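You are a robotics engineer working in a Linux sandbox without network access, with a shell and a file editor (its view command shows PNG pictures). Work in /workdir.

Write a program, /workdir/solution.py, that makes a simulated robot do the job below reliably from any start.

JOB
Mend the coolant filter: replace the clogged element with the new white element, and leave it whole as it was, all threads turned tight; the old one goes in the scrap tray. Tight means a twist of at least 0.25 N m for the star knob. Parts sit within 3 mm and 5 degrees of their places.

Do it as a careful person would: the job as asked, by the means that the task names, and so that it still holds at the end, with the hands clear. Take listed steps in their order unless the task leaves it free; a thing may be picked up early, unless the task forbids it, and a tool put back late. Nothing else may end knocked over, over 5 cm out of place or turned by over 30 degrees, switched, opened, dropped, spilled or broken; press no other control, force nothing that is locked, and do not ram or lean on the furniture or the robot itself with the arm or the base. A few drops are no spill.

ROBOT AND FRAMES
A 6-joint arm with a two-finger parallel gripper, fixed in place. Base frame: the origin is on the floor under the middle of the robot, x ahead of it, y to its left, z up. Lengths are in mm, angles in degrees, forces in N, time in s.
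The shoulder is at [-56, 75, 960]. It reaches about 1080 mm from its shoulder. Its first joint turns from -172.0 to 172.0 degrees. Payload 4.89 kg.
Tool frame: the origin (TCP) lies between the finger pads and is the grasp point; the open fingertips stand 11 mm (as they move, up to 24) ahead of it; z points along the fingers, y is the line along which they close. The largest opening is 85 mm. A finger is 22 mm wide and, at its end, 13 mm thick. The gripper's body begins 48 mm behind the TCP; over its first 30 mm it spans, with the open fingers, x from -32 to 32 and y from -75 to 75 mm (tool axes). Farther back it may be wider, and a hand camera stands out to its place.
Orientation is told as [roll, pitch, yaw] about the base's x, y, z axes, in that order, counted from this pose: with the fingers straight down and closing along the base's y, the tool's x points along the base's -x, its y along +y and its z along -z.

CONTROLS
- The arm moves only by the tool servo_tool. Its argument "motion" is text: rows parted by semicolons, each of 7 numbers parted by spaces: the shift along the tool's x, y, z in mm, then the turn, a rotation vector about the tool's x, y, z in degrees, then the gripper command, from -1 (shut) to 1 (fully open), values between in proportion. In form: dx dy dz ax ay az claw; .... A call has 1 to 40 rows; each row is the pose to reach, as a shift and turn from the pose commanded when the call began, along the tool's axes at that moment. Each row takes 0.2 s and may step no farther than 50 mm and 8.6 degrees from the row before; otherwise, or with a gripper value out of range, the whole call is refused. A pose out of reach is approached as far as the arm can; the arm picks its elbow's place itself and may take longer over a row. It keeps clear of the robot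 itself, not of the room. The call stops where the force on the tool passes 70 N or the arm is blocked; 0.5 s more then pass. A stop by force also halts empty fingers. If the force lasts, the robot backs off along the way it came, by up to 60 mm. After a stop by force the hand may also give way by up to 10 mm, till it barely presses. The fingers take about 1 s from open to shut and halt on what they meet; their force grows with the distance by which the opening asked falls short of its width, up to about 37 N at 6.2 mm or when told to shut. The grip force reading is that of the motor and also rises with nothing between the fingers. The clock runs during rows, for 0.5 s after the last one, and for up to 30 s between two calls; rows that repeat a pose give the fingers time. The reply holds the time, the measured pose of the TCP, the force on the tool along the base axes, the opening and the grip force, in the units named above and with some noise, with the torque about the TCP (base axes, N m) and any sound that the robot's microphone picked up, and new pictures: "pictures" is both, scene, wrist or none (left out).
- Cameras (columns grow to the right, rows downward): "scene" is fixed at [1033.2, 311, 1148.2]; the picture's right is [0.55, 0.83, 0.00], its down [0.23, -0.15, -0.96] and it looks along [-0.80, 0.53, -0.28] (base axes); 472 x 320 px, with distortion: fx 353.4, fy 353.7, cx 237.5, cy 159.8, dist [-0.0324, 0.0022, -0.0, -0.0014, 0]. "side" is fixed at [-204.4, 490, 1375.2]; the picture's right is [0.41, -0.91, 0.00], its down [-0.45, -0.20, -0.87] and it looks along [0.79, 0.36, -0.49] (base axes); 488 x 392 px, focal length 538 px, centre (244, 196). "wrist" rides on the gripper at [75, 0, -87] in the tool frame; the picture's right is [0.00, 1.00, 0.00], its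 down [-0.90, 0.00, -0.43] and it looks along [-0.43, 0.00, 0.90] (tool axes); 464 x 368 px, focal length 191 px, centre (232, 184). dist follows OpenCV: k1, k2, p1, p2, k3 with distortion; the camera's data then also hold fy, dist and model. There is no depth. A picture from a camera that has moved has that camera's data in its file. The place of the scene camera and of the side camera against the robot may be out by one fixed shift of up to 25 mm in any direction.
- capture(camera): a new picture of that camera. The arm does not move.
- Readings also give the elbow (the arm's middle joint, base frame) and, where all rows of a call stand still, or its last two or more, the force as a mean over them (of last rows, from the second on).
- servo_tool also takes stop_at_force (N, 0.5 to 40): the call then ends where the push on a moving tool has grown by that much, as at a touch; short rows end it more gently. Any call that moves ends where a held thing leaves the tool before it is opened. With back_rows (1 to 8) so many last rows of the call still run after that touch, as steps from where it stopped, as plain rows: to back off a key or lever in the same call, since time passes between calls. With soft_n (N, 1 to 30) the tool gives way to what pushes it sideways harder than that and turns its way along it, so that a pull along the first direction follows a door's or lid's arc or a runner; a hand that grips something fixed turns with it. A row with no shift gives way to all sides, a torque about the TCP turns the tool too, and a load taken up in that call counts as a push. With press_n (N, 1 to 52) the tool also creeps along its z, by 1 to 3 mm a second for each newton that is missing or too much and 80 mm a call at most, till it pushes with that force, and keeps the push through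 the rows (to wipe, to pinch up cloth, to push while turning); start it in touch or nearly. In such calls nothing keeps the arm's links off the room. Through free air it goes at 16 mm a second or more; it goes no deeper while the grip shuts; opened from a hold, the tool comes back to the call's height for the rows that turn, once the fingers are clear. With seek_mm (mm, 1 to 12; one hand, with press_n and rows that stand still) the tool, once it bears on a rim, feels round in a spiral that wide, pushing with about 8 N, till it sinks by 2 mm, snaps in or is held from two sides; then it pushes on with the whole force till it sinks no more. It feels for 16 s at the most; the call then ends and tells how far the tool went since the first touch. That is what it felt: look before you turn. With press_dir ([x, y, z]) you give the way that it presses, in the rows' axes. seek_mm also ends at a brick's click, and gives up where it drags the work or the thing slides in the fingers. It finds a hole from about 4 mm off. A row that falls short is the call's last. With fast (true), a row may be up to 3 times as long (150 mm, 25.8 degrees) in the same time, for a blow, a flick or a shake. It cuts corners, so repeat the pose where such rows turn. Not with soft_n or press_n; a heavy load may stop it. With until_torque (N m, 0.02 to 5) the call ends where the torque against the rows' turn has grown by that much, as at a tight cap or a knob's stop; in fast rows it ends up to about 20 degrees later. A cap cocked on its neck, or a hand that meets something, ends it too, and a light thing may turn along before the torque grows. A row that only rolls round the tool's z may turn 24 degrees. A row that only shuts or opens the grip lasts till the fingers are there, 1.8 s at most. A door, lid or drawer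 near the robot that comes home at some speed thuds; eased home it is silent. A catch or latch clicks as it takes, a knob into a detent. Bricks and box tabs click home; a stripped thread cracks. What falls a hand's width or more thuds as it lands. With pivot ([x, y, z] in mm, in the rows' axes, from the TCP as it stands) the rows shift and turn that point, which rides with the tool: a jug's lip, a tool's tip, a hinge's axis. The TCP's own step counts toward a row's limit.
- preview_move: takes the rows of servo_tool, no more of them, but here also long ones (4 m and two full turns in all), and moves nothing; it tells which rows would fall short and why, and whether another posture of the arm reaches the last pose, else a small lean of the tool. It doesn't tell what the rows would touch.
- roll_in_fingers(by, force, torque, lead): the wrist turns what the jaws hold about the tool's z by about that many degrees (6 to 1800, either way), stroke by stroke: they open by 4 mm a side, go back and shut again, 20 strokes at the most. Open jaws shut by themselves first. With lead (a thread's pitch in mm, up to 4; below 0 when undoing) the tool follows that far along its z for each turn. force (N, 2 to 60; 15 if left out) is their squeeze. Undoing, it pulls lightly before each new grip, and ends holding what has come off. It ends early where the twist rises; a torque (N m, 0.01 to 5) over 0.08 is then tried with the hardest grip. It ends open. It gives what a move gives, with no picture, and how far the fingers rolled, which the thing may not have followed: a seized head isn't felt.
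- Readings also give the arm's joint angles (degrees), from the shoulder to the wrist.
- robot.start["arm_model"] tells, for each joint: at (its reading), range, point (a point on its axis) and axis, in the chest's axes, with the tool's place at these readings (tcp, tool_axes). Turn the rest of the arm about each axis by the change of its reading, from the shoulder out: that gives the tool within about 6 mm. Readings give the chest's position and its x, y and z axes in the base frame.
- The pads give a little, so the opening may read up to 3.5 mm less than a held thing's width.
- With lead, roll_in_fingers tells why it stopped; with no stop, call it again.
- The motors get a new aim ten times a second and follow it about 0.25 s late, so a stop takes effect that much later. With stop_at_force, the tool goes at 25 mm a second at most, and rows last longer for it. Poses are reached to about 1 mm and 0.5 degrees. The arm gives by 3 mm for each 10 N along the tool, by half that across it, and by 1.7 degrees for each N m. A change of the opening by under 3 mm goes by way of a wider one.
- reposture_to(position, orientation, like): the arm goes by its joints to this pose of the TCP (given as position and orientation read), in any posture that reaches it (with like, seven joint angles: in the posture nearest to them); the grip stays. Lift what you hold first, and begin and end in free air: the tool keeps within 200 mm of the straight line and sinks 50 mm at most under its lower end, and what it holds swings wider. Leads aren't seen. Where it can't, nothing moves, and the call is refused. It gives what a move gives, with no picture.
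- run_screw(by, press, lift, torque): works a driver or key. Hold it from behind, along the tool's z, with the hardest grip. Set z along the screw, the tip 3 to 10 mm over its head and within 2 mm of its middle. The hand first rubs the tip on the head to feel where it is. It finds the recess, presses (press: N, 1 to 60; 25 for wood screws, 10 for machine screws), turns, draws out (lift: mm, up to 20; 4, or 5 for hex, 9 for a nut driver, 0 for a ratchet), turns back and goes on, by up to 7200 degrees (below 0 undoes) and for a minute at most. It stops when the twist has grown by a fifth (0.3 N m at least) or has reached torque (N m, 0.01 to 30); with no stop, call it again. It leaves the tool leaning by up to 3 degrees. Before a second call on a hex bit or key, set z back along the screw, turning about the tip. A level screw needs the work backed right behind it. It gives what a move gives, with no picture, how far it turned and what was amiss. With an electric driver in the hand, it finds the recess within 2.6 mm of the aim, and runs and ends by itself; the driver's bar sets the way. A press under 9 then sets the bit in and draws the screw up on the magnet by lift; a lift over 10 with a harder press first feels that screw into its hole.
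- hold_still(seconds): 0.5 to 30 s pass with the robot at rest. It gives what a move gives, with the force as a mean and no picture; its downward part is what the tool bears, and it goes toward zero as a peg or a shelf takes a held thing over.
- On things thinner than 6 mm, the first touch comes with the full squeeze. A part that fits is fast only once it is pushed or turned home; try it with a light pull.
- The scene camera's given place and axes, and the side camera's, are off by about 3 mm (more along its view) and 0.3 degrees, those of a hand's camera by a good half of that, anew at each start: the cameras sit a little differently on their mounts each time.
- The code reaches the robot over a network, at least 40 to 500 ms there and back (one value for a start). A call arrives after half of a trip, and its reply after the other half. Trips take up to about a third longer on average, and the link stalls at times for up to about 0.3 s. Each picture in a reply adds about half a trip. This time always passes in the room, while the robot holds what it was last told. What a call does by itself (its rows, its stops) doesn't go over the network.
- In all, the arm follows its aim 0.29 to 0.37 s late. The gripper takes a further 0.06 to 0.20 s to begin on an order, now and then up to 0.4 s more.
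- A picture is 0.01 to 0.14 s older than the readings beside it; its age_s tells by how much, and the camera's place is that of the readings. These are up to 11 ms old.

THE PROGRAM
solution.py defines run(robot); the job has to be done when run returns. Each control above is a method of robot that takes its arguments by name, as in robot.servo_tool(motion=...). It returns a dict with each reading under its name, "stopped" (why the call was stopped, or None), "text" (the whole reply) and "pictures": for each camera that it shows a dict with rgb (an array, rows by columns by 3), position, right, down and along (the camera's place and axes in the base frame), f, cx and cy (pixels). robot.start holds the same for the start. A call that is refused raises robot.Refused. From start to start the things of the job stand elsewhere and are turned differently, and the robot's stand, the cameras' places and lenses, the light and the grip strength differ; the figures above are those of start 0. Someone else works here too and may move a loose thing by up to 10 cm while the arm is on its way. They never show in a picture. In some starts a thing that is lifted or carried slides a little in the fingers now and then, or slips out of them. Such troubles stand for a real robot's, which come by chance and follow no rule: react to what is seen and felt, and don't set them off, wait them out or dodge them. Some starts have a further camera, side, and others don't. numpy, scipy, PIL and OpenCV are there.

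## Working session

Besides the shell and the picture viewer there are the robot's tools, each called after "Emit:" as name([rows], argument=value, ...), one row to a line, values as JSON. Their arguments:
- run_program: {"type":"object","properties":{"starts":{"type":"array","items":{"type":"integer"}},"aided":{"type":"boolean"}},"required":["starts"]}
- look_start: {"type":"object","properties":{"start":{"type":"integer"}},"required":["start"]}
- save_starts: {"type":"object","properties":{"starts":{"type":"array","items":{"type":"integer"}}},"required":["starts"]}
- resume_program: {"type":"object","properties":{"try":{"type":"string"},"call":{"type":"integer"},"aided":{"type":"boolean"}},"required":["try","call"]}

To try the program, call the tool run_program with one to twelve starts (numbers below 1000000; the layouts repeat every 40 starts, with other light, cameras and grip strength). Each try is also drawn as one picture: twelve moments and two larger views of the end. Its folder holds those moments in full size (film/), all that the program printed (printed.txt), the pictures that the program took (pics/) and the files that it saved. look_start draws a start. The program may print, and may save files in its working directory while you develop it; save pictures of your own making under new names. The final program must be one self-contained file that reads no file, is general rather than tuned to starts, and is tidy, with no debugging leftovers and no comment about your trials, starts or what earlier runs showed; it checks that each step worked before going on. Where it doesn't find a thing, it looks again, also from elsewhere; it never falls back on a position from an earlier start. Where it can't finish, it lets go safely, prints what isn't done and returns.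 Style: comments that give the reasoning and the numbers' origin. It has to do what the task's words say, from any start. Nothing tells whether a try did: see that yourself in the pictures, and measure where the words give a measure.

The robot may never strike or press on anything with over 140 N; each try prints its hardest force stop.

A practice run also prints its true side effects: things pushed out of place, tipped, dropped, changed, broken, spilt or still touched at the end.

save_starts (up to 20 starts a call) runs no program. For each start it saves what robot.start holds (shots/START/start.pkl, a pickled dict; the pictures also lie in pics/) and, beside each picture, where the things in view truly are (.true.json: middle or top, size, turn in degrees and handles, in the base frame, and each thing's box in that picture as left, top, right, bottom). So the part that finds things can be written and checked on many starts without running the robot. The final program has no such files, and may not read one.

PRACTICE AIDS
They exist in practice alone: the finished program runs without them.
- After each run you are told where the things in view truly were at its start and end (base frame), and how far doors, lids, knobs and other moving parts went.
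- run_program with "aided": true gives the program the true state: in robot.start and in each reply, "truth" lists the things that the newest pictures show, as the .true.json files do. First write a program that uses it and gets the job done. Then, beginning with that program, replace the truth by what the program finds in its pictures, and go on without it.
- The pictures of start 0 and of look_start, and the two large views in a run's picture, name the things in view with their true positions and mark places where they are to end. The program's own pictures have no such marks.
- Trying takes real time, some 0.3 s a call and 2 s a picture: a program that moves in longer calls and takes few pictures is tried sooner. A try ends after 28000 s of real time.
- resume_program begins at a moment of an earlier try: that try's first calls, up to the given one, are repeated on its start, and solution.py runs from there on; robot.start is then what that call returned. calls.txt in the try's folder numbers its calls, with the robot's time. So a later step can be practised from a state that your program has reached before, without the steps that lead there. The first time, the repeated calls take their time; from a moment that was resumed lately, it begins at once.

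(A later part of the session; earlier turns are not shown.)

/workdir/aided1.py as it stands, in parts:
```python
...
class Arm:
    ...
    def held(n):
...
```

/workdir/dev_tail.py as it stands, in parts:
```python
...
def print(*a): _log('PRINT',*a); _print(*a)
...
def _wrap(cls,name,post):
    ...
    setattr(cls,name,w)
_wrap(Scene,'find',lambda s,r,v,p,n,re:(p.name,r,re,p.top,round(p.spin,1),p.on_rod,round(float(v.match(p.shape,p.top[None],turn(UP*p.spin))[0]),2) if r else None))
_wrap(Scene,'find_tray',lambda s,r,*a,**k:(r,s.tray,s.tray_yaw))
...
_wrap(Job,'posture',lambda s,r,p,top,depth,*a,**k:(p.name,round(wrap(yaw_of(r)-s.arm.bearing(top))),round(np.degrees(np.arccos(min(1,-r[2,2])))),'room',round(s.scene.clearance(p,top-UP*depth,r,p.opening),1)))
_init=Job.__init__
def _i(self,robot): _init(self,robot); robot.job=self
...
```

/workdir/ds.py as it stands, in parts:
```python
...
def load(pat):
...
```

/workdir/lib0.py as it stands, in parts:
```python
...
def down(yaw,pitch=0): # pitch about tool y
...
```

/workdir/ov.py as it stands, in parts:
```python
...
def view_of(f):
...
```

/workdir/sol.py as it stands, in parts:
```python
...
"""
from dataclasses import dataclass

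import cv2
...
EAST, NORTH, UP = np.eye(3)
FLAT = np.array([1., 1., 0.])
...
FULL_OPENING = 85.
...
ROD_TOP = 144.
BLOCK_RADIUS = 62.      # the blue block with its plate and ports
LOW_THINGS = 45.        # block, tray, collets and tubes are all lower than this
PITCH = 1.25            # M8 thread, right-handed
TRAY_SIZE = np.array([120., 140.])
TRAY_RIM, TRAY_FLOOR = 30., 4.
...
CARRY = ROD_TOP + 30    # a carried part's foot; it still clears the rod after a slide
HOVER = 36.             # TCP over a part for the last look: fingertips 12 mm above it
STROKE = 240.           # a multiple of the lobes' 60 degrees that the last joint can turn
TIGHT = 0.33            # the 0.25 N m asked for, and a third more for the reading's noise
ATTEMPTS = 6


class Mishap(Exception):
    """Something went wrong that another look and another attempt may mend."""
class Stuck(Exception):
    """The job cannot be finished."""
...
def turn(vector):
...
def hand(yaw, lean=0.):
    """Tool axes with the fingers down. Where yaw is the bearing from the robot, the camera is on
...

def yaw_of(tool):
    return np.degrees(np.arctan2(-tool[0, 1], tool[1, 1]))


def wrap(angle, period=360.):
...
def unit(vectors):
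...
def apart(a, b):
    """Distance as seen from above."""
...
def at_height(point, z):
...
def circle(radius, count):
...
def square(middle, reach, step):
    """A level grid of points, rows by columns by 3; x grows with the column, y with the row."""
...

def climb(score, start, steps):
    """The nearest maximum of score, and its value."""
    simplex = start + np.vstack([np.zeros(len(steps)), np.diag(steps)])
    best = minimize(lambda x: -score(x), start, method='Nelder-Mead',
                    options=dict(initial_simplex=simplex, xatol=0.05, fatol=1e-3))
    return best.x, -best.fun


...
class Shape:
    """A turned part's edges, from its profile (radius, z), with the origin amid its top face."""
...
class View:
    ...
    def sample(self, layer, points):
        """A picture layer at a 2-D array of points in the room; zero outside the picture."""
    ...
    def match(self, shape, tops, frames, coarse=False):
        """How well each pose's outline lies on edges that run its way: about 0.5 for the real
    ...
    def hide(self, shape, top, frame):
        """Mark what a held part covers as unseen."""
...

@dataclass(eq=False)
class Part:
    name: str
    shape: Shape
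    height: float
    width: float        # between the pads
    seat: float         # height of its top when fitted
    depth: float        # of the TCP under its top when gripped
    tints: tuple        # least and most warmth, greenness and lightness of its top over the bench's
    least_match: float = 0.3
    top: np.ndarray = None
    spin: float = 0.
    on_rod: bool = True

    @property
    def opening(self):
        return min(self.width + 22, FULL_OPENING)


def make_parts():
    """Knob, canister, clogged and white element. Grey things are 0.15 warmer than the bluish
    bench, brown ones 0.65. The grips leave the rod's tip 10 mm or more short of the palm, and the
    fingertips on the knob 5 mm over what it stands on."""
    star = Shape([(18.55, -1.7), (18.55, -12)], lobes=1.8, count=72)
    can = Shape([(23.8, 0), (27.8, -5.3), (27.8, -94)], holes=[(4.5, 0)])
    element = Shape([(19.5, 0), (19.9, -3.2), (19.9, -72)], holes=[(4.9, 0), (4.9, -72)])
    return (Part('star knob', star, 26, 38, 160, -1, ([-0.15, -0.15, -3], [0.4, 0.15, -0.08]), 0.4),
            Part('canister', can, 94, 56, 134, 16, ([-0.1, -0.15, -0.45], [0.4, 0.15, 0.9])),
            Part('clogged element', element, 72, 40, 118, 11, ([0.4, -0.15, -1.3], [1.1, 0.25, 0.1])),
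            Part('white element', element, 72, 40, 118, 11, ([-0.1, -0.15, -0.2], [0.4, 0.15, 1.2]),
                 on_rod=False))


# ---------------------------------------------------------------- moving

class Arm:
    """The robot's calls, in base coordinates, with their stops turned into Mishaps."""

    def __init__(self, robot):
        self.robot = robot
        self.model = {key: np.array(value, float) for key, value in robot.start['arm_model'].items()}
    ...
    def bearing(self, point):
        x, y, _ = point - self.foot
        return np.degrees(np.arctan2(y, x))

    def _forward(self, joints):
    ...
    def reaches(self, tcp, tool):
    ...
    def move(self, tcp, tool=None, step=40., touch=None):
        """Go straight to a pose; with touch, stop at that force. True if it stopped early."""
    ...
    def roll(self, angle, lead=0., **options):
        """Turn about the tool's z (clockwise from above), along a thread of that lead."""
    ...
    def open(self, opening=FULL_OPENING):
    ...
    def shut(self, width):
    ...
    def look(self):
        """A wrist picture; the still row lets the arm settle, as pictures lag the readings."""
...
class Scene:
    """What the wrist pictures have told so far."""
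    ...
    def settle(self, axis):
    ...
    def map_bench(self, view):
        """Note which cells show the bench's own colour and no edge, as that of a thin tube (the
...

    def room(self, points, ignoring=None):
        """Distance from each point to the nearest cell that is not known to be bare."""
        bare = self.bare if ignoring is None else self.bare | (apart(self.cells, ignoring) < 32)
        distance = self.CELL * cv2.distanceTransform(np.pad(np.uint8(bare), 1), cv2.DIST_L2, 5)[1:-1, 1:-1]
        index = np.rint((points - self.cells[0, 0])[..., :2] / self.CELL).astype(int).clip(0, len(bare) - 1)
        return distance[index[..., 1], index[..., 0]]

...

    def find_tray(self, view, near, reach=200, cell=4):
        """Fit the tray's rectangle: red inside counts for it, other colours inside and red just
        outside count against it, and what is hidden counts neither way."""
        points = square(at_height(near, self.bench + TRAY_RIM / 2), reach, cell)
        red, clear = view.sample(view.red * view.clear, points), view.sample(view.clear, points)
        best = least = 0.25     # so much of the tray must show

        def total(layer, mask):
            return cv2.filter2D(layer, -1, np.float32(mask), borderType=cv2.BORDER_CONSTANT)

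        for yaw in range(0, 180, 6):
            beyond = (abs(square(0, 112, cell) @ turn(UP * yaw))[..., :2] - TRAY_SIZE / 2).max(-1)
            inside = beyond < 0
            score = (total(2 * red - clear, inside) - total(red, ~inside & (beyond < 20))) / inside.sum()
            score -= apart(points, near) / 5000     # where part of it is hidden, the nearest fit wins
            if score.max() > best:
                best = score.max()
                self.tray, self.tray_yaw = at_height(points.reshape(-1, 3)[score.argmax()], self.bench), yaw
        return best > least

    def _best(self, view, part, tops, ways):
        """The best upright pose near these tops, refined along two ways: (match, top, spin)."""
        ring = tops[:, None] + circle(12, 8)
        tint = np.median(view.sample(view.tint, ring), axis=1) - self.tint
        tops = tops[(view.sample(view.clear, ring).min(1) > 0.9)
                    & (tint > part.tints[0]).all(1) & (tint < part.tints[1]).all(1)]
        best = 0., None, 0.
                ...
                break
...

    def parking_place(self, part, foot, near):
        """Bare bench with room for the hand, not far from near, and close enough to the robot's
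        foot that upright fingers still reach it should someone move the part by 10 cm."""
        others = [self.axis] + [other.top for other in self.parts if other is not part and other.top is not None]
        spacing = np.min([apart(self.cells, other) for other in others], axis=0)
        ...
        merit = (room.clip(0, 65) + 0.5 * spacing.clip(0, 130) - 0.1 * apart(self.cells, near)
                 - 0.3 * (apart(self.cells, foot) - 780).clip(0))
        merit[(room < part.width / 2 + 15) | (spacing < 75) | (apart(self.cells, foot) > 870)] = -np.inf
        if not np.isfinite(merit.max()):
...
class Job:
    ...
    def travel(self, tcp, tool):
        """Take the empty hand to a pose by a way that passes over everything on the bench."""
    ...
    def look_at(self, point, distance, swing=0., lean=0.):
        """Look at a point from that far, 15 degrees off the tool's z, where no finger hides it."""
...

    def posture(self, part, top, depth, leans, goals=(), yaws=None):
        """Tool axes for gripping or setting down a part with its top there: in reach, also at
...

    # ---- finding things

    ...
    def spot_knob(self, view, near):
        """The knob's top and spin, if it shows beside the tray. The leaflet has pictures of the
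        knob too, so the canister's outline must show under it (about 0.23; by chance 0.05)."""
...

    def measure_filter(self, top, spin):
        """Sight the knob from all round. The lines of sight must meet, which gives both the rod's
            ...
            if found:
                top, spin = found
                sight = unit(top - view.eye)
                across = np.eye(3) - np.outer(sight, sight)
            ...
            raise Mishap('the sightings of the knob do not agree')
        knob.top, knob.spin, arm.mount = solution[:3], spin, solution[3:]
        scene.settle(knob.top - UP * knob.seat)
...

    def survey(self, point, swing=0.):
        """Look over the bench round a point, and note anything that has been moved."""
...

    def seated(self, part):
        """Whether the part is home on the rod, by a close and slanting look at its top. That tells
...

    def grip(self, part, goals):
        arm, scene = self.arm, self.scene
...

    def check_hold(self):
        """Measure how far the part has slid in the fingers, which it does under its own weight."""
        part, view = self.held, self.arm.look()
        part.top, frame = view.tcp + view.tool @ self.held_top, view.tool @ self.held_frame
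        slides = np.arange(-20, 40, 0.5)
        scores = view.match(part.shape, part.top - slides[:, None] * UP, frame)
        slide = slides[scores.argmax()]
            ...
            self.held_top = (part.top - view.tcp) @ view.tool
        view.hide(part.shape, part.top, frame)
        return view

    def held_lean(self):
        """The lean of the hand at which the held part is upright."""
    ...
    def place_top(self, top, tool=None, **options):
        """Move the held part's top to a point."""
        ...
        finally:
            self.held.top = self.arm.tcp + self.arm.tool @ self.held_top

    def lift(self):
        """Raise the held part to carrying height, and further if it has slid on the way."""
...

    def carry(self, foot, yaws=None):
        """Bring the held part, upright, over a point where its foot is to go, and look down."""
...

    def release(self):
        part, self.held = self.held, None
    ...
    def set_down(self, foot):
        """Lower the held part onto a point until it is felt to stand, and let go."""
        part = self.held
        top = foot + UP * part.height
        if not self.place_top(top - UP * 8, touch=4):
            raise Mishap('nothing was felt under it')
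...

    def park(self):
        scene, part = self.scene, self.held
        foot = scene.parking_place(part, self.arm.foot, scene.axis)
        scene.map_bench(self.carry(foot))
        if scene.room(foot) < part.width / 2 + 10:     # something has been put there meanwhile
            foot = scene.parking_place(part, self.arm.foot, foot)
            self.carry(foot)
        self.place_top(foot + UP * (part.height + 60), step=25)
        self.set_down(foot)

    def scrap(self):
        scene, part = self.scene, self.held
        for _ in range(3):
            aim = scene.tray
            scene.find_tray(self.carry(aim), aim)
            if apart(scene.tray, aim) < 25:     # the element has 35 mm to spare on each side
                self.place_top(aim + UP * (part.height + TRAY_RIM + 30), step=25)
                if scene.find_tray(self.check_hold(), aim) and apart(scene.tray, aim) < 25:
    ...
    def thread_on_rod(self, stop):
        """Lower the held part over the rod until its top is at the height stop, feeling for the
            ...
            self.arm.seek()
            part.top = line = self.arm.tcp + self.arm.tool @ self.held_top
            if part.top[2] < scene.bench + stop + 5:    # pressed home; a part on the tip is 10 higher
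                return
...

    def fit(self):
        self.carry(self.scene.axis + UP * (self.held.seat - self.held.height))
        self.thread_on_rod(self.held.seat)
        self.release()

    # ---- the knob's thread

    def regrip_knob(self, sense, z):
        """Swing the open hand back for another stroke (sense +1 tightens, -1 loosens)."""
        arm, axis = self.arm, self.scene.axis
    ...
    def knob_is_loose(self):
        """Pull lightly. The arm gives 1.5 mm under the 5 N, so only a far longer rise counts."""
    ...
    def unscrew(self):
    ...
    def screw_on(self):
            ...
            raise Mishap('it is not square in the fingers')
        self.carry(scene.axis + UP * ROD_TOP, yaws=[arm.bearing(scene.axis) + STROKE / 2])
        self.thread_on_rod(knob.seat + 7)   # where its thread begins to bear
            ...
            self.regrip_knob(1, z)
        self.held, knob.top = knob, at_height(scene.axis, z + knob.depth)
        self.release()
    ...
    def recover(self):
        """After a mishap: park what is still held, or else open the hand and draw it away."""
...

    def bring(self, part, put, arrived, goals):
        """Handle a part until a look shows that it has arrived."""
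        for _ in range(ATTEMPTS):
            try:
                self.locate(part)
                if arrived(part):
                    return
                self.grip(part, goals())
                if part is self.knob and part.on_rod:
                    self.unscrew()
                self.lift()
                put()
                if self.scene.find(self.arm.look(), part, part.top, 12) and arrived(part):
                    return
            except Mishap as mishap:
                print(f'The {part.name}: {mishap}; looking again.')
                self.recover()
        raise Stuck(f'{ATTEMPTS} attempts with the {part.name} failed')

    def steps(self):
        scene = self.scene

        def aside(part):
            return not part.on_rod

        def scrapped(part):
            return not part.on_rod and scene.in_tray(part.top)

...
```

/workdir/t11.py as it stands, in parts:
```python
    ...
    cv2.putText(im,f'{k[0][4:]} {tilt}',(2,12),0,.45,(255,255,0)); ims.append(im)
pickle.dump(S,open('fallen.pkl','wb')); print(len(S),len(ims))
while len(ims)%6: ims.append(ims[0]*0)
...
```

View /workdir/v/m.png

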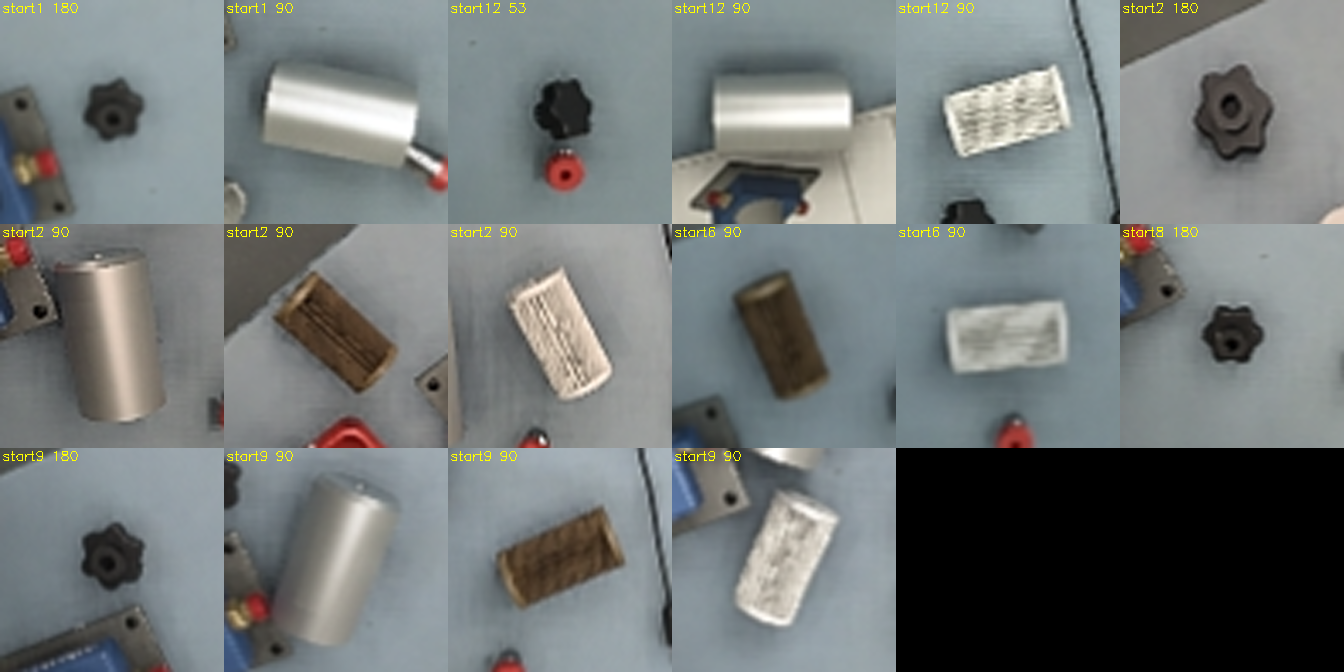

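```bash
cd /workdir && cp sol.py sol_v1.py && python3 - <<'EOF'
s=open('sol.py').read()
def rep(a,b):
    global s
    assert s.count(a)==1,(s.count(a),a)
    s=s.replace(a,b)
def between(a,b,new):
    global s
    assert s.count(a)==1 and s.count(b)==1,(a,b,s.count(a),s.count(b))
    s=s[:s.index(a)]+new+s[s.index(b):]
rep("from dataclasses import dataclass\n","from dataclasses import dataclass, field\n")
rep("ATTEMPTS = 6\n","MOST_LEAN = 45.         # with more, the camera or the wrist would touch the bench\nATTEMPTS = 10\n")
rep('''def yaw_of(tool):
    return np.degrees(np.arctan2(-tool[0, 1], tool[1, 1]))
''','''def heading(vector):
    return np.degrees(np.arctan2(vector[1], vector[0]))


def yaw_of(tool):
    return heading(np.cross(tool[:, 1], UP))


def any_yaw(preferred):
    return preferred + np.arange(0, 360, 15)
''')
rep('''        x, y, _ = point - self.foot
        return np.degrees(np.arctan2(y, x))
''','''        return heading(point - self.foot)
''')
between("@dataclass(eq=False)","# ---------------------------------------------------------------- moving",'''@dataclass(eq=False)
class Part:
    name: str
    shape: Shape
    height: float
    width: float        # between the pads
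    seat: float         # height of its top when fitted
    depth: float        # of the TCP under its top when gripped
    rests: tuple        # the tilts at which it can lie
    tints: tuple        # least and most warmth, greenness and lightness of its top over the bench's
    least_match: float = 0.3
    top: np.ndarray = None
    frame: np.ndarray = field(default_factory=lambda: np.eye(3))
    on_rod: bool = True
    upset: bool = False     # it was dropped or lost, so it may lie anyhow

    @property
    def opening(self):
        return min(self.width + 22, FULL_OPENING)

    @property
    def tilt(self):
        return np.degrees(np.arccos(self.frame[2, 2].clip(-1, 1)))

    @property
    def upright(self):
        return self.tilt < 20

    @property
    def spin(self):
        return heading(self.frame[:, 0])

    @property
    def foot(self):
        """The spot under its middle, on whatever it rests."""
        return self.top - self.resting(self.frame)

    def hull(self, frame):
        """Its outermost points, from its top; the two small rings stand for the knob's hub."""
        hub = circle(9.5, 12)
        return np.vstack([self.shape.points, hub, hub - UP * self.height]) @ frame.T

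    def resting(self, frame):
        """Where its top is, from its foot, when it is turned so."""
        return frame[:, 2] * FLAT * self.shape.length / 2 - UP * self.hull(frame)[:, 2].min()

    def column(self):
        """The top and the radius of an upright cylinder that holds it."""
        points = self.top + self.hull(self.frame)
        return at_height(self.foot, points[:, 2].max()), apart(points, self.foot).max()

    def frames(self, tilt):
        """The ways it can be turned at this tilt, in steps that the outline fit can bridge."""
        spins = np.arange(0, 60, 12) if self.shape.lobes else [self.spin]
        headings = any_yaw(0) if tilt % 180 else [0]
        return np.array([turn(UP * toward) @ turn(NORTH * tilt) @ turn(UP * spin)
                         for toward in headings for spin in spins])


def make_parts():
    """Knob, canister, clogged and white element. Grey things are 0.15 warmer than the bluish
    bench, brown ones 0.65. The grips leave the rod's tip 10 mm or more short of the palm, and the
    fingertips on the knob 5 mm over what it stands on. The knob lies on lobes and hub at 53 degrees."""
    star = Shape([(18.55, -1.7), (18.55, -12)], lobes=1.8, count=72)
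    can = Shape([(23.8, 0), (27.8, -5.3), (27.8, -94)], holes=[(4.5, 0)])
    element = Shape([(19.5, 0), (19.9, -3.2), (19.9, -72)], holes=[(4.9, 0), (4.9, -72)])
    black, metal = ([-0.15, -0.15, -3], [0.4, 0.15, -0.08]), ([-0.1, -0.15, -0.45], [0.4, 0.15, 0.9])
    brown, white = ([0.4, -0.15, -1.3], [1.1, 0.25, 0.1]), ([-0.1, -0.15, -0.2], [0.4, 0.15, 1.2])
    return (Part('star knob', star, 26, 38, 160, -1, (53, 90, 180), black, least_match=0.4),
            Part('canister', can, 94, 56, 134, 16, (90, 180), metal),
            Part('clogged element', element, 72, 40, 118, 11, (90,), brown),
            Part('white element', element, 72, 40, 118, 11, (90,), white, on_rod=False))


''')
between("    def room(self","    def find_tray(",'''    def _on_map(self, layer, points):
        index = np.rint((points - self.cells[0, 0])[..., :2] / self.CELL).astype(int).clip(0, len(layer) - 1)
        return layer[index[..., 1], index[..., 0]]

    def room(self, points, ignoring=None):
        """Distance from each point to the nearest cell that is not known to be bare. A part that
        is ignored also hid up to 12 mm of the bench behind it."""
        bare = self.bare
        if ignoring is not None:
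            top, radius = ignoring.column()
            bare = bare | (apart(self.cells, top) < radius + 12)
        distance = cv2.distanceTransform(np.pad(np.uint8(bare), 1), cv2.DIST_L2, 5)[1:-1, 1:-1]
        return self.CELL * self._on_map(distance, points)

    def in_tray(self, points):
        return (abs((points - self.tray) @ turn(UP * self.tray_yaw))[..., :2] < TRAY_SIZE / 2 - 8).all(-1)

    def footholds(self, near, reach):
        """Spots where a loose part can rest: in the tray, or with some bare bench within 5 cm,
        which rules out the floor and the pictures on the leaflet."""
        feet = square(at_height(near, self.bench), reach, 3).reshape(-1, 3)
        in_tray = self.in_tray(feet)
        in_open = self._on_map(cv2.blur(np.float32(self.bare), (21, 21)), feet) > 0.2
        feet = feet + in_tray[:, None] * UP * TRAY_FLOOR
        return feet[(in_tray | in_open) & (apart(feet, self.axis) > BLOCK_RADIUS - 10)]

''')
between("    def _best(","    def parking_place(",'''    def _coloured_like(self, view, part, feet, frame):
        """Those feet at which the part's colour shows: on its top if upright, else amid its side,
        which may be darker."""
        fallen = frame[2, 2] < 0.9
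        spot = circle(4, 8) - frame[:, 2] * part.shape.length / 2 if fallen else circle(12, 8)
        points = (feet + part.resting(frame))[:, None] + spot
        tint = np.median(view.sample(view.tint, points), axis=1) - self.tint
        return feet[(view.sample(view.clear, points).min(1) > 0.9)
                    & (tint + fallen * UP > part.tints[0]).all(1) & (tint < part.tints[1]).all(1)]

    def _refine(self, view, part, foot, frame, ways):
        """Shift a pose along two ways and turn it until it fits best: (match, top, frame). Only an
        upset part may lean, as on a tube, and only where that gains 0.01 for each degree."""
        axes = np.eye(3)[[part.upset, part.upset, part.shape.lobes > 0 or abs(frame[2, 2]) < 0.9]]

        def pose(x):
            turned = turn(x[2:] @ axes) @ frame
            return foot + x[:2] @ ways + part.resting(turned), turned

        def fit(x, coarse):
            top, turned = pose(x)
            return view.match(part.shape, top[None], turned, coarse)[0] - 0.01 * apart(x[2:] @ axes, 0)

        x, steps = np.zeros(2 + len(axes)), np.array([1, 1] + [2] * len(axes))
        x, _ = climb(lambda x: fit(x, True), x, 1.5 * steps)
        x, score = climb(lambda x: fit(x, False), x, 0.5 * steps)
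        return (score, *pose(x))

    def _fits(self, view, part, feet, tilt=0, ways=np.array([EAST, NORTH])):
        """Up to four different poses at these feet that fit well: (match, top, frame)."""
        frames, fits = part.frames(tilt), []
        feet = [self._coloured_like(view, part, batch, frames[0]) for batch in batches(feet)]
        if not sum(map(len, feet)):
            return fits
        feet = np.vstack(feet)
        scores = np.array([np.concatenate([view.match(part.shape, batch + part.resting(frame), frame, True)
                                           for batch in batches(feet)]) for frame in frames])
        while len(fits) < 4 and scores.max() > max(0.1, 0.5 * max([0] + [fit[0] for fit in fits])):
            row, column = np.unravel_index(scores.argmax(), scores.shape)
            fits.append(self._refine(view, part, feet[column], frames[row], ways))
            scores[np.ix_(frames[:, :, 2] @ frames[row, :, 2] > 0.7,
                          np.linalg.norm(feet - feet[column], axis=1) < 12)] = 0
        return fits

    def find_level(self, view, part, near, reach):
        """The upright part's top and frame, looked for at the height of near; or None."""
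        fits = self._fits(view, part, square(near - UP * part.height, reach, 3).reshape(-1, 3))
        score, *pose = max(fits, key=lambda fit: fit[0], default=[0])
        return pose if score > part.least_match else None

    def find(self, view, part, near, reach):
        """Look for the part on the rod and on the bench within reach of near, and note its pose."""
        options = []
        if part.top is not None and apart(part.top, self.axis) < 30:    # it was last on or over the rod
            feet = self.axis + np.arange(part.seat - part.height - 4, ROD_TOP + 3, 2)[:, None] * UP
            ways = np.array([UP, unit(np.cross(view.eye - self.axis, UP))])
            for score, top, frame in self._fits(view, part, feet, ways=ways):
                if apart(top, self.axis) < 3 and top[2] > self.bench + part.seat - 10:
                    options.append((score + 0.05, top, frame, True))    # rod and seat hide some edges
        for tilt in (0, *part.rests) if part.upset else (0,):
            options += [(*fit, False) for fit in self._fits(view, part, self.footholds(near, reach), tilt)]
        options = [option for option in options if option[0] > part.least_match]
        if options:     # from afar, a part turned end for end fits nearly as well: then nothing has changed
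            _, part.top, part.frame, part.on_rod = max(
                options, key=lambda option: option[0] + 0.03 * option[2][:, 2] @ part.frame[:, 2])
        return bool(options)

    def clearance(self, part, tcp, tool):
        """The least gap between the open hand and everything but this part. The hand is taken as
        balls round its fingertips, knuckles, body, the two boxes at its wrist, and the wrist."""
        half = part.opening / 2
        balls = np.array([(0, side * (half + out), z, radius) for side in (-1, 1) for out, z, radius in
                          ((6, 12, 12), (10, -10, 13), (15, -35, 18), (8, -62, 26))]
                         + [(0, 0, -85, 36), (50, 0, -100, 24), (82, 0, -97, 28), (-48, 0, -115, 30),
                            (0, 0, -160, 45), (0, 0, -240, 60)])
        middles, radii = tcp + balls[:, :3] @ tool.T, balls[:, 3]
        columns = [other.column() for other in self.parts if other is not part and other.top is not None]
        columns.append((self.axis + UP * ROD_TOP, 4))
        gaps = [(apart(middles, top) - radius - 2, middles[:, 2] - top[2]) for top, radius in columns
                if apart(tcp, self.axis) > 30 or apart(top, self.axis) > 10]
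        gaps.append((self.room(middles, ignoring=part), middles[:, 2] - self.bench - LOW_THINGS))
        beside, above = np.moveaxis(gaps, 1, 0)
        outside = np.hypot(beside.clip(0), above.clip(0)) + np.maximum(beside, above).clip(None, 0)
        return (outside - radii).min()

''')
rep('''def climb(score''','''def batches(points):
    return [points[first:first + 1000] for first in range(0, len(points), 1000)]


def climb(score''')
rep('''    def parking_place(self, part, foot, near):
        """Bare bench with room for the hand, not far from near, and close enough to the robot's
        foot that upright fingers still reach it should someone move the part by 10 cm."""
        others = [self.axis] + [other.top for other''','''    def parking_place(self, part, radius, robot, near):
        """Bare bench with room for the hand, not far from near, and close enough to the robot
        that upright fingers still reach it should someone move the part by 10 cm."""
        others = [self.axis] + [other.foot for other''')
rep('''                 - 0.3 * (apart(self.cells, foot) - 780).clip(0))
        merit[(room < part.width / 2 + 15) | (spacing < 75) | (apart(self.cells, foot) > 870)] = -np.inf''',
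'''                 - 0.3 * (apart(self.cells, robot) - 780).clip(0))
        merit[(room < radius + 10) | (spacing < 75) | (apart(self.cells, robot) > 900)] = -np.inf''')
between("    def posture(","    # ---- finding things",'''    def posture(self, part, tcp_for, yaws, leans, least_room=-np.inf):
        """The TCP, given by tcp_for(tool), and the tool axes for gripping or setting down a part: in
        reach, also at carrying height, and else with much room, little lean and near the first yaw."""
        arm, options = self.arm, []
        for yaw in yaws:
            for lean in leans:
                tool = hand(yaw, lean)
                room = self.scene.clearance(part, tcp_for(tool), tool)
                cost = 0.04 * abs(wrap(yaw - yaws[0])) + 0.4 * abs(lean) - min(room, 20) - 3 * min(room, 5)
                if room > least_room:
                    options.append((cost, tcp_for(tool), tool))
        for _, tcp, tool in sorted(options, key=lambda option: option[0]):
            if arm.reaches(tcp, tool) and arm.reaches(at_height(tcp, self.carrying_height(part)), tool):
                return tcp, tool
        raise Mishap('the hand cannot get there')

    def carrying_height(self, part):
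        return self.scene.bench + CARRY + part.height - part.depth

''')
rep("    def measure_filter(self, top, spin):","    def measure_filter(self, top, frame):")
rep("                top, spin = found\n","                top, frame = found\n")
rep("knob.top, knob.spin, arm.mount = solution[:3], spin, solution[3:]","knob.top, knob.frame, arm.mount = solution[:3], frame, solution[3:]")
rep("The knob's top and spin, if it shows","The knob's top and frame, if it shows")
between("    def survey(","    def seated(",'''    def survey(self, point, swing, sought):
        """Look over the bench round a point, and note which of the other parts have been moved."""
        scene = self.scene
        view = self.look_at(at_height(point, scene.bench), 440, swing)
        scene.map_bench(view)
        scene.find_tray(view, scene.tray)
        for part in scene.parts:
            if part is not sought and part.top is not None and not part.on_rod:
                if not scene.find(view, part, part.foot, 9):
                    scene.find(view, part, part.foot, 130)
        return view

    def locate(self, part):
        """Find a part: near where it last was, then from other sides, then all over the bench."""
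        scene = self.scene
        last = scene.axis if part.top is None else part.foot
        ring = circle(180, 4) @ turn(UP * (self.arm.bearing(scene.axis) + 45))
        for point, swing in [(last, 0), (last, 90), (last, -90)] + [(scene.axis + way, 0) for way in ring]:
            try:
                view = self.survey(point, swing, part)
                if scene.find(view, part, point, 130) or scene.find(view, part, point, 280):
                    return
            except Mishap as mishap:
                print(f'Looking for the {part.name}: {mishap}.')
            part.upset = True
        raise Stuck(f'the {part.name} was not found')

''')
between("    def grip(self","    def check_hold(",'''    def look_closely(self, part):
        """Measure the part's pose from right over it; it must be as the look from afar showed."""
        view, foot, upright = self.arm.look(), part.foot, part.upright
        if not self.scene.find(view, part, foot, 12) or apart(part.foot, foot) > 10:
            self.scene.find(view, part, foot, 130)
            raise Mishap('it is no longer where it was')
        if part.upright != upright:
            raise Mishap('it does not stand as it seemed to')

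    def take(self, part, tcp, tool):
        arm = self.arm
        if arm.move(tcp, tool, touch=6):
            raise Mishap('the open hand touched something')
        arm.shut(part.width)
        # Shutting centres the part between the pads and sets it parallel to them.
        frame, between_pads = arm.tool.T @ part.frame, np.array([1, 0, 1])
        self.held, self.held_top = part, (part.top - arm.tcp) @ arm.tool * between_pads
        self.held_frame = turn(np.degrees(np.cross(frame[:, 2], unit(frame[:, 2] * between_pads)))) @ frame

    def grip(self, part, goals):
        """Grip an upright part by its top, leaning the hand if it or a goal is far away."""
        arm, scene = self.arm, self.scene
        bearing, spin = arm.bearing(part.top), part.spin

        def serves(lean):
            return all(arm.reaches(at_height(goal, self.carrying_height(part)), hand(arm.bearing(goal), lean))
                       for goal in goals)

        yaws, leans = any_yaw(bearing), list(filter(serves, LEANS)) or LEANS[-1:]
        if part is self.knob and part.on_rod:   # across two flats, with room to turn it loose
            yaws, leans = [bearing - STROKE / 2 + wrap(spin - bearing + STROKE / 2, 60)], [0]
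        elif part is self.knob:
            yaws = bearing + wrap(spin - bearing, 60) + np.arange(0, 360, 60)
        _, tool = self.posture(part, lambda tool: part.top - UP * part.depth, yaws, leans)
        arm.open(part.opening)
        self.travel(part.top + UP * HOVER, tool)
        self.look_closely(part)
        if part.on_rod:
            part.top, part.frame = at_height(scene.axis, part.top[2]), turn(UP * part.spin)
        self.take(part, part.top - UP * part.depth, turn(UP * wrap(part.spin - spin, 60)) @ tool)
        part.upset = False

    def grip_fallen(self, part):
        """Grip a fallen part by its middle. The hand leans in from the side of the part's top, so
        that leaning as far the other way turns it by a right angle. Where there is no room for
        that, it comes from above, to lay the part somewhere better."""
        arm, scene = self.arm, self.scene
        over = part.foot + UP * 100
        arm.open(part.opening)
        self.travel(*self.posture(part, lambda tool: over, any_yaw(arm.bearing(over)), LEANS))
        self.look_closely(part)
        middle = part.top - part.frame[:, 2] * part.shape.length / 2

        def tcp_for(tool):      # the fingertips stand 22 mm ahead; their lower corner stays 4 mm up
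            tcp = middle - 11 * tool[:, 2]
            corner = tcp[2] + 22 * tool[2, 2] - 11 * abs(tool[2, 0])
            return tcp + UP * max(part.foot[2] + 4 - corner, 0)

        # Upside down, any side will do that puts the pads on two of the knob's tips.
        yaws = [heading(part.frame[:, 2])] if part.tilt < 135 else part.spin + np.arange(30, 390, 60)
        try:
            tcp, tool = self.posture(part, tcp_for, yaws, [min(part.tilt / 2, MOST_LEAN)], least_room=0)
        except Mishap:
            tcp, tool = self.posture(part, tcp_for, [*yaws, yaws[0] + 180], LEANS)
        self.travel(tcp + UP * 50, tool)
        self.take(part, tcp, tool)

''')
rep('''        part.top, frame = view.tcp + view.tool @ self.held_top, view.tool @ self.held_frame
''','''        self.follow()
''')
rep("part.top - slides[:, None] * UP, frame)","part.top - slides[:, None] * UP, part.frame)")
rep("        view.hide(part.shape, part.top, frame)\n","        view.hide(part.shape, part.top, part.frame)\n")
rep('''    def check_hold(self):''','''    def follow(self):
        """Note where the held part now is."""
        self.held.top = self.arm.tcp + self.arm.tool @ self.held_top
        self.held.frame = self.arm.tool @ self.held_frame

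    def check_hold(self):''')
rep('''            self.held.top = self.arm.tcp + self.arm.tool @ self.held_top

    def lift''','''            self.follow()

    def lift''')
between("    def carry(","    def release(",'''    def carry(self, foot, yaws, lean):
        """Bring the held part over the spot where it is to rest, and look down."""
        part = self.held

        def top_for(tool):
            return foot + part.resting(tool @ self.held_frame)

        _, tool = self.posture(part, lambda tool: top_for(tool) - tool @ self.held_top, yaws, [lean])
        self.place_top(at_height(top_for(tool), self.scene.bench + CARRY + part.height), tool)
        return self.check_hold()

''')
rep("        top = foot + UP * part.height\n        if not self.place_top","        top = foot + part.resting(part.frame)\n        if not self.place_top")
between("    def park(","    def scrap(",'''    def park(self):
        """Set the held part on bare bench: upright, or as near to that as the hand can lean."""
        arm, scene, part, square_on = self.arm, self.scene, self.held, self.held_lean()
        tilt = next((tilt for tilt in (0, *part.rests) if abs(square_on) - tilt < MOST_LEAN + 5), part.rests[-1])
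        radius = max(part.width, part.height if tilt % 180 else 0) / 2
        foot = scene.axis
        for _ in range(2):      # twice if something has been put there meanwhile
            foot = scene.parking_place(part, radius, arm.foot, foot)
            # A part that is laid down lies across the arm, so the hand can lean in from either end.
            yaws = arm.bearing(foot) + (np.array([90, -90, 70, -70, 110, -110]) if tilt else any_yaw(0))
            scene.map_bench(self.carry(foot, yaws, square_on - np.sign(square_on) * tilt))
            if scene.room(foot) > radius + 5:
                break
        self.place_top(foot + part.resting(part.frame) + UP * 60, step=25)
        self.set_down(foot)

''')
rep("scene.find_tray(self.carry(aim), aim)","scene.find_tray(self.carry(aim, any_yaw(self.arm.bearing(aim)), self.held_lean()), aim)")
rep('''            part.top = line = self.arm.tcp + self.arm.tool @ self.held_top
''','''            self.follow()
            line = part.top
''')
between("    def fit(self):","    # ---- the knob's thread",'''    def fit(self):
        """Put the held part on the rod, the canister facing as it did."""
        arm, axis, part = self.arm, self.scene.axis, self.held
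        yaw = yaw_of(arm.tool) - part.spin if part is self.canister else arm.bearing(axis)
        self.carry(axis + UP * (part.seat - part.height), any_yaw(yaw), self.held_lean())
        self.thread_on_rod(part.seat)
        self.release()

''')
between("        self.carry(scene.axis + UP * ROD_TOP, yaws","        self.held, knob.top = knob, at_height",'''        self.carry(scene.axis + UP * ROD_TOP, [arm.bearing(scene.axis) + STROKE / 2], 0)
        self.thread_on_rod(knob.seat + 7)   # where its thread begins to bear
        z, stops = knob.top[2] - knob.depth, 0
        arm.roll(STROKE, PITCH, until_torque=0.3, press_n=4)    # the push helps the thread to catch
        if self.knob_is_loose():
            raise Mishap('its thread did not catch')
        self.held = None
        for _ in range(16):
            z = max(z - PITCH * STROKE / 360, scene.bench + knob.seat - knob.depth)
            self.regrip_knob(1, z)
            # The stop comes late by about 0.15 N m, so the knob ends near 0.45 N m.
            stops += arm.roll(STROKE, PITCH, until_torque=0.3)
            self.tight = stops > 0 and arm.twist > TIGHT
            if self.tight or stops > 2:
                break
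''')
between("    def bring(","    def steps(",'''    def bring(self, part, put, arrived, goals):
        """Handle a part until a look shows that it has arrived."""
        for _ in range(ATTEMPTS):
            try:
                self.locate(part)
                if arrived(part):
                    return
                if not part.upright:
                    self.grip_fallen(part)
                    self.lift()
                    self.park()
                    continue
                self.grip(part, goals())
                if part is self.knob and part.on_rod:
                    self.unscrew()
                self.lift()
                put()
                if self.scene.find(self.arm.look(), part, part.foot, 12) and arrived(part):
                    return
            except Mishap as mishap:
                print(f'The {part.name}: {mishap}; looking again.')
                part.upset = True
                self.recover()
        raise Stuck(f'{ATTEMPTS} attempts with the {part.name} failed')

''')
rep("scene.in_tray(part.top)","scene.in_tray(part.foot)")
rep("MOST_LEAN = 45.","LEANS = [0, -8, -16, -24, -32]      # tipping the fingers outward adds reach\nMOST_LEAN = 45.")
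open('sol.py','w').write(s)
d=open('dev_tail.py').read()
a=d.index("_wrap(Scene,'find',"); b=d.index("_init=Job.__init__")
d=d[:a]+'''_wrap(Scene,'find',lambda s,r,v,p,n,re:(p.name,r,re,p.top,'tilt',round(p.tilt),round(heading(p.frame[:,2])) if p.tilt>1 else '','spin',round(p.spin),p.on_rod,round(float(v.match(p.shape,p.top[None],p.frame)[0]),2) if r else None))
_wrap(Scene,'find_tray',lambda s,r,*a,**k:(r,s.tray,s.tray_yaw))
_wrap(Scene,'parking_place',lambda s,r,*a,**k:(r,s.room(r)))
_wrap(Job,'measure_filter',lambda s,r,*a:(s.scene.axis,s.arm.mount,s.scene.tint*100))
_wrap(Job,'check_hold',lambda s,r:(s.held.name,s.held_top,round(s.held_lean(),1),s.held.top))
_wrap(Job,'knob_is_loose',lambda s,r:r)
_wrap(Job,'posture',lambda s,r,p,*a,**k:(p.name,round(wrap(yaw_of(r[1])-s.arm.bearing(r[0]))),round(np.degrees(np.arctan2(r[1][2,0],-r[1][2,2]))),'room',round(s.scene.clearance(p,*r),1)))
'''+d[b:]
open('dev_tail.py','w').write(d)
EOF
cat > t12.py <<'EOF'
from ov import *
import time
from multiprocessing import Pool
S=pickle.load(open('fallen.pkl','rb'))
def one(a):
    f,n,c,tilt=a
    v,d=view_of(f); j=d['job']; sc=Scene(); sc.settle(j['axis']); sc.tint=j['tint']; sc.tray=j['tray']; sc.map_bench(v)
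    p=[p for p in sc.parts if p.name==n.replace('filter ','')][0]; p.upset=True; p.top=at_height(c,900)+[30,20,0]
    t=time.process_time(); feet=sc.footholds(p.top,130); o=[]
    for tl in (0,*p.rests):
        for s,top,fr in sc._fits(v,p,feet,tl): o.append((s,tl,round(np.degrees(np.arccos(fr[2,2].clip(-1,1)))),round(heading(fr[:,2])),round(apart(top-fr[:,2]*p.height/2,c))))
    o.sort(reverse=True)
    return f'{f[9:21]} {n[:8]} T{tilt} t{time.process_time()-t:.0f} '+' | '.join(f'{s:.2f} {tl}/{t2} h{h} e{e}' for s,tl,t2,h,e in o[:4])
with Pool(2) as P:
    for r in P.map(one,sorted(S,key=lambda a:a[1])): print(r)
EOF
time OMP_NUM_THREADS=1 python3 t12.py
```

```text
start2/122_t clogged  T90 t1 0.34 90/86 h100 e2 | 0.34 90/92 h-86 e8 | 0.33 90/93 h-87 e19 | 0.28 90/94 h-89 e11
start2/142_t clogged  T90 t1 0.32 90/88 h-87 e3 | 0.32 90/90 h-92 e4 | 0.29 90/91 h85 e8 | 0.27 90/91 h93 e4
start6/120_t clogged  T90 t1 0.42 90/90 h94 e2 | 0.37 90/94 h-177 e22 | 0.35 90/94 h-177 e17 | 0.35 90/96 h-83 e4
start6/140_t clogged  T90 t1 0.40 90/90 h-87 e2 | 0.36 90/95 h-175 e17 | 0.35 90/95 h-177 e19 | 0.33 90/92 h92 e3
start9/122_t clogged  T90 t1 0.41 90/90 h-170 e4 | 0.41 90/90 h-170 e4 | 0.39 90/90 h10 e2 | 0.39 90/90 h10 e2
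start9/142_t clogged  T90 t1 0.40 90/90 h-168 e3 | 0.34 90/90 h12 e4 | 0.34 90/98 h-81 e16 | 0.32 90/98 h-81 e20
start1/101_t filter c T90 t10 0.30 90/90 h-131 e195 | 0.30 90/90 h160 e14 | 0.29 90/90 h48 e195 | 0.27 90/90 h-16 e3
start1/121_t filter c T90 t11 0.34 90/90 h164 e16 | 0.31 90/90 h-14 e10 | 0.28 90/90 h-110 e205 | 0.25 90/90 h139 e162
start1/141_t filter c T90 t9 0.33 90/93 h-88 e125 | 0.30 90/90 h-25 e2 | 0.25 90/90 h154 e17 | 0.22 90/90 h179 e97
start12/100_ filter c T90 t7 0.34 90/90 h-16 e14 | 0.32 90/90 h-28 e10 | 0.32 90/90 h165 e1 | 0.31 90/90 h163 e12
start12/120_ filter c T90 t7 0.34 90/90 h-23 e18 | 0.33 90/89 h-27 e6 | 0.31 90/91 h153 e18 | 0.26 90/91 h-32 e31
start12/140_ filter c T90 t4 0.36 90/90 h150 e84 | 0.31 90/90 h149 e93 | 0.30 90/90 h150 e96 | 0.29 90/88 h-25 e18
start2/102_t filter c T90 t10 0.40 90/95 h169 e55 | 0.37 90/95 h169 e51 | 0.34 180/179 h127 e127 | 0.34 90/92 h166 e36
start2/122_t filter c T90 t8 0.34 90/91 h1 e56 | 0.33 90/89 h-178 e141 | 0.26 90/90 h73 e15 | 0.25 90/90 h-22 e154
start2/142_t filter c T90 t9 0.42 90/95 h-168 e69 | 0.41 90/95 h-166 e72 | 0.35 90/85 h13 e68 | 0.34 90/100 h-168 e34
start9/102_t filter c T90 t10 0.32 90/90 h90 e141 | 0.30 90/90 h90 e134 | 0.28 90/90 h-89 e135 | 0.28 90/90 h-92 e142
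start9/122_t filter c T90 t10 0.31 90/91 h89 e156 | 0.30 90/90 h89 e144 | 0.29 90/90 h89 e139 | 0.28 90/89 h-90 e157
start9/142_t filter c T90 t10 0.49 90/93 h141 e53 | 0.46 90/92 h140 e56 | 0.40 90/90 h138 e36 | 0.40 90/90 h137 e37
start1/081_t star kno T180 t30 0.60 180/180 h-134 e1 | 0.60 0/0 h164 e3 | 0.55 53/53 h-137 e2 | 0.52 53/53 h-44 e5
start1/101_t star kno T180 t43 0.60 180/180 h-17 e1 | 0.60 0/0 h135 e2 | 0.54 90/91 h-91 e103 | 0.53 53/53 h165 e3
start1/121_t star kno T180 t42 0.60 53/54 h66 e98 | 0.57 53/54 h68 e102 | 0.57 53/53 h69 e115 | 0.48 53/55 h65 e87
start1/141_t star kno T180 t52 0.54 90/85 h90 e107 | 0.54 180/180 h148 e1 | 0.53 0/0 h-177 e3 | 0.52 53/53 h-171 e2
start12/080_ star kno T53 t74 0.51 53/54 h84 e206 | 0.51 180/180 h-177 e6 | 0.50 0/0 h166 e4 | 0.49 53/54 h86 e141
start12/100_ star kno T53 t31 0.52 53/62 h71 e145 | 0.48 53/61 h72 e141 | 0.43 53/55 h-173 e103 | 0.40 90/91 h-2 e111
start12/120_ star kno T53 t33 0.56 53/60 h74 e160 | 0.46 53/59 h87 e144 | 0.45 53/54 h-175 e102 | 0.43 90/86 h177 e100
start12/140_ star kno T53 t44 0.51 90/95 h0 e113 | 0.50 53/50 h75 e139 | 0.49 53/53 h-130 e3 | 0.49 0/0 h3 e3
start2/082_t star kno T180 t26 0.62 0/0 h4 e3 | 0.61 180/180 h139 e0 | 0.54 53/52 h89 e2 | 0.46 53/48 h38 e3
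start2/102_t star kno T180 t40 0.63 180/180 h-172 e0 | 0.63 0/0 h83 e3 | 0.53 53/51 h88 e2 | 0.52 90/85 h-11 e168
start2/122_t star kno T180 t24 0.60 0/0 h35 e5 | 0.60 53/53 h-32 e1 | 0.59 180/180 h-48 e0 | 0.45 53/51 h21 e5
start2/142_t star kno T180 t41 0.66 180/180 h-49 e0 | 0.66 0/0 h122 e4 | 0.62 53/53 h137 e1 | 0.53 90/89 h-91 e144
start8/083_t star kno T180 t65 0.64 180/180 h84 e1 | 0.63 0/0 h123 e3 | 0.59 53/53 h-137 e2 | 0.56 53/53 h-71 e4
start9/082_t star kno T180 t48 0.61 180/180 h136 e1 | 0.60 0/0 h174 e4 | 0.54 53/53 h164 e4 | 0.51 53/53 h-115 e3
start9/102_t star kno T180 t55 0.61 180/180 h-169 e1 | 0.61 0/0 h-108 e3 | 0.55 53/53 h164 e4 | 0.53 53/53 h-115 e2
start9/122_t star kno T180 t67 0.61 180/180 h-78 e2 | 0.61 0/0 h-81 e4 | 0.60 53/53 h154 e3 | 0.51 53/53 h-150 e1
start9/142_t star kno T180 t43 0.63 180/180 h-150 e2 | 0.63 0/0 h22 e2 | 0.55 53/53 h119 e4 | 0.53 90/88 h-39 e90
start12/140_ white el T90 t11 0.49 90/90 h0 e2 | 0.48 90/90 h-180 e1 | 0.45 90/95 h-1 e102 | 0.38 0/7 h30 e130
start2/142_t white el T90 t11 0.45 90/95 h-167 e16 | 0.44 90/95 h-166 e15 | 0.44 90/90 h105 e1 | 0.30 90/89 h-178 e48
start6/140_t white el T90 t11 0.50 90/90 h-8 e1 | 0.47 90/90 h171 e1 | 0.47 90/90 h171 e1 | 0.36 90/90 h-9 e6
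start9/142_t white el T90 t10 0.47 90/90 h138 e115 | 0.47 90/89 h-42 e105 | 0.45 90/90 h138 e98 | 0.41 90/90 h-46 e16
real	9m13.818s
user	15m7.001s
sys	0m11.713s
```

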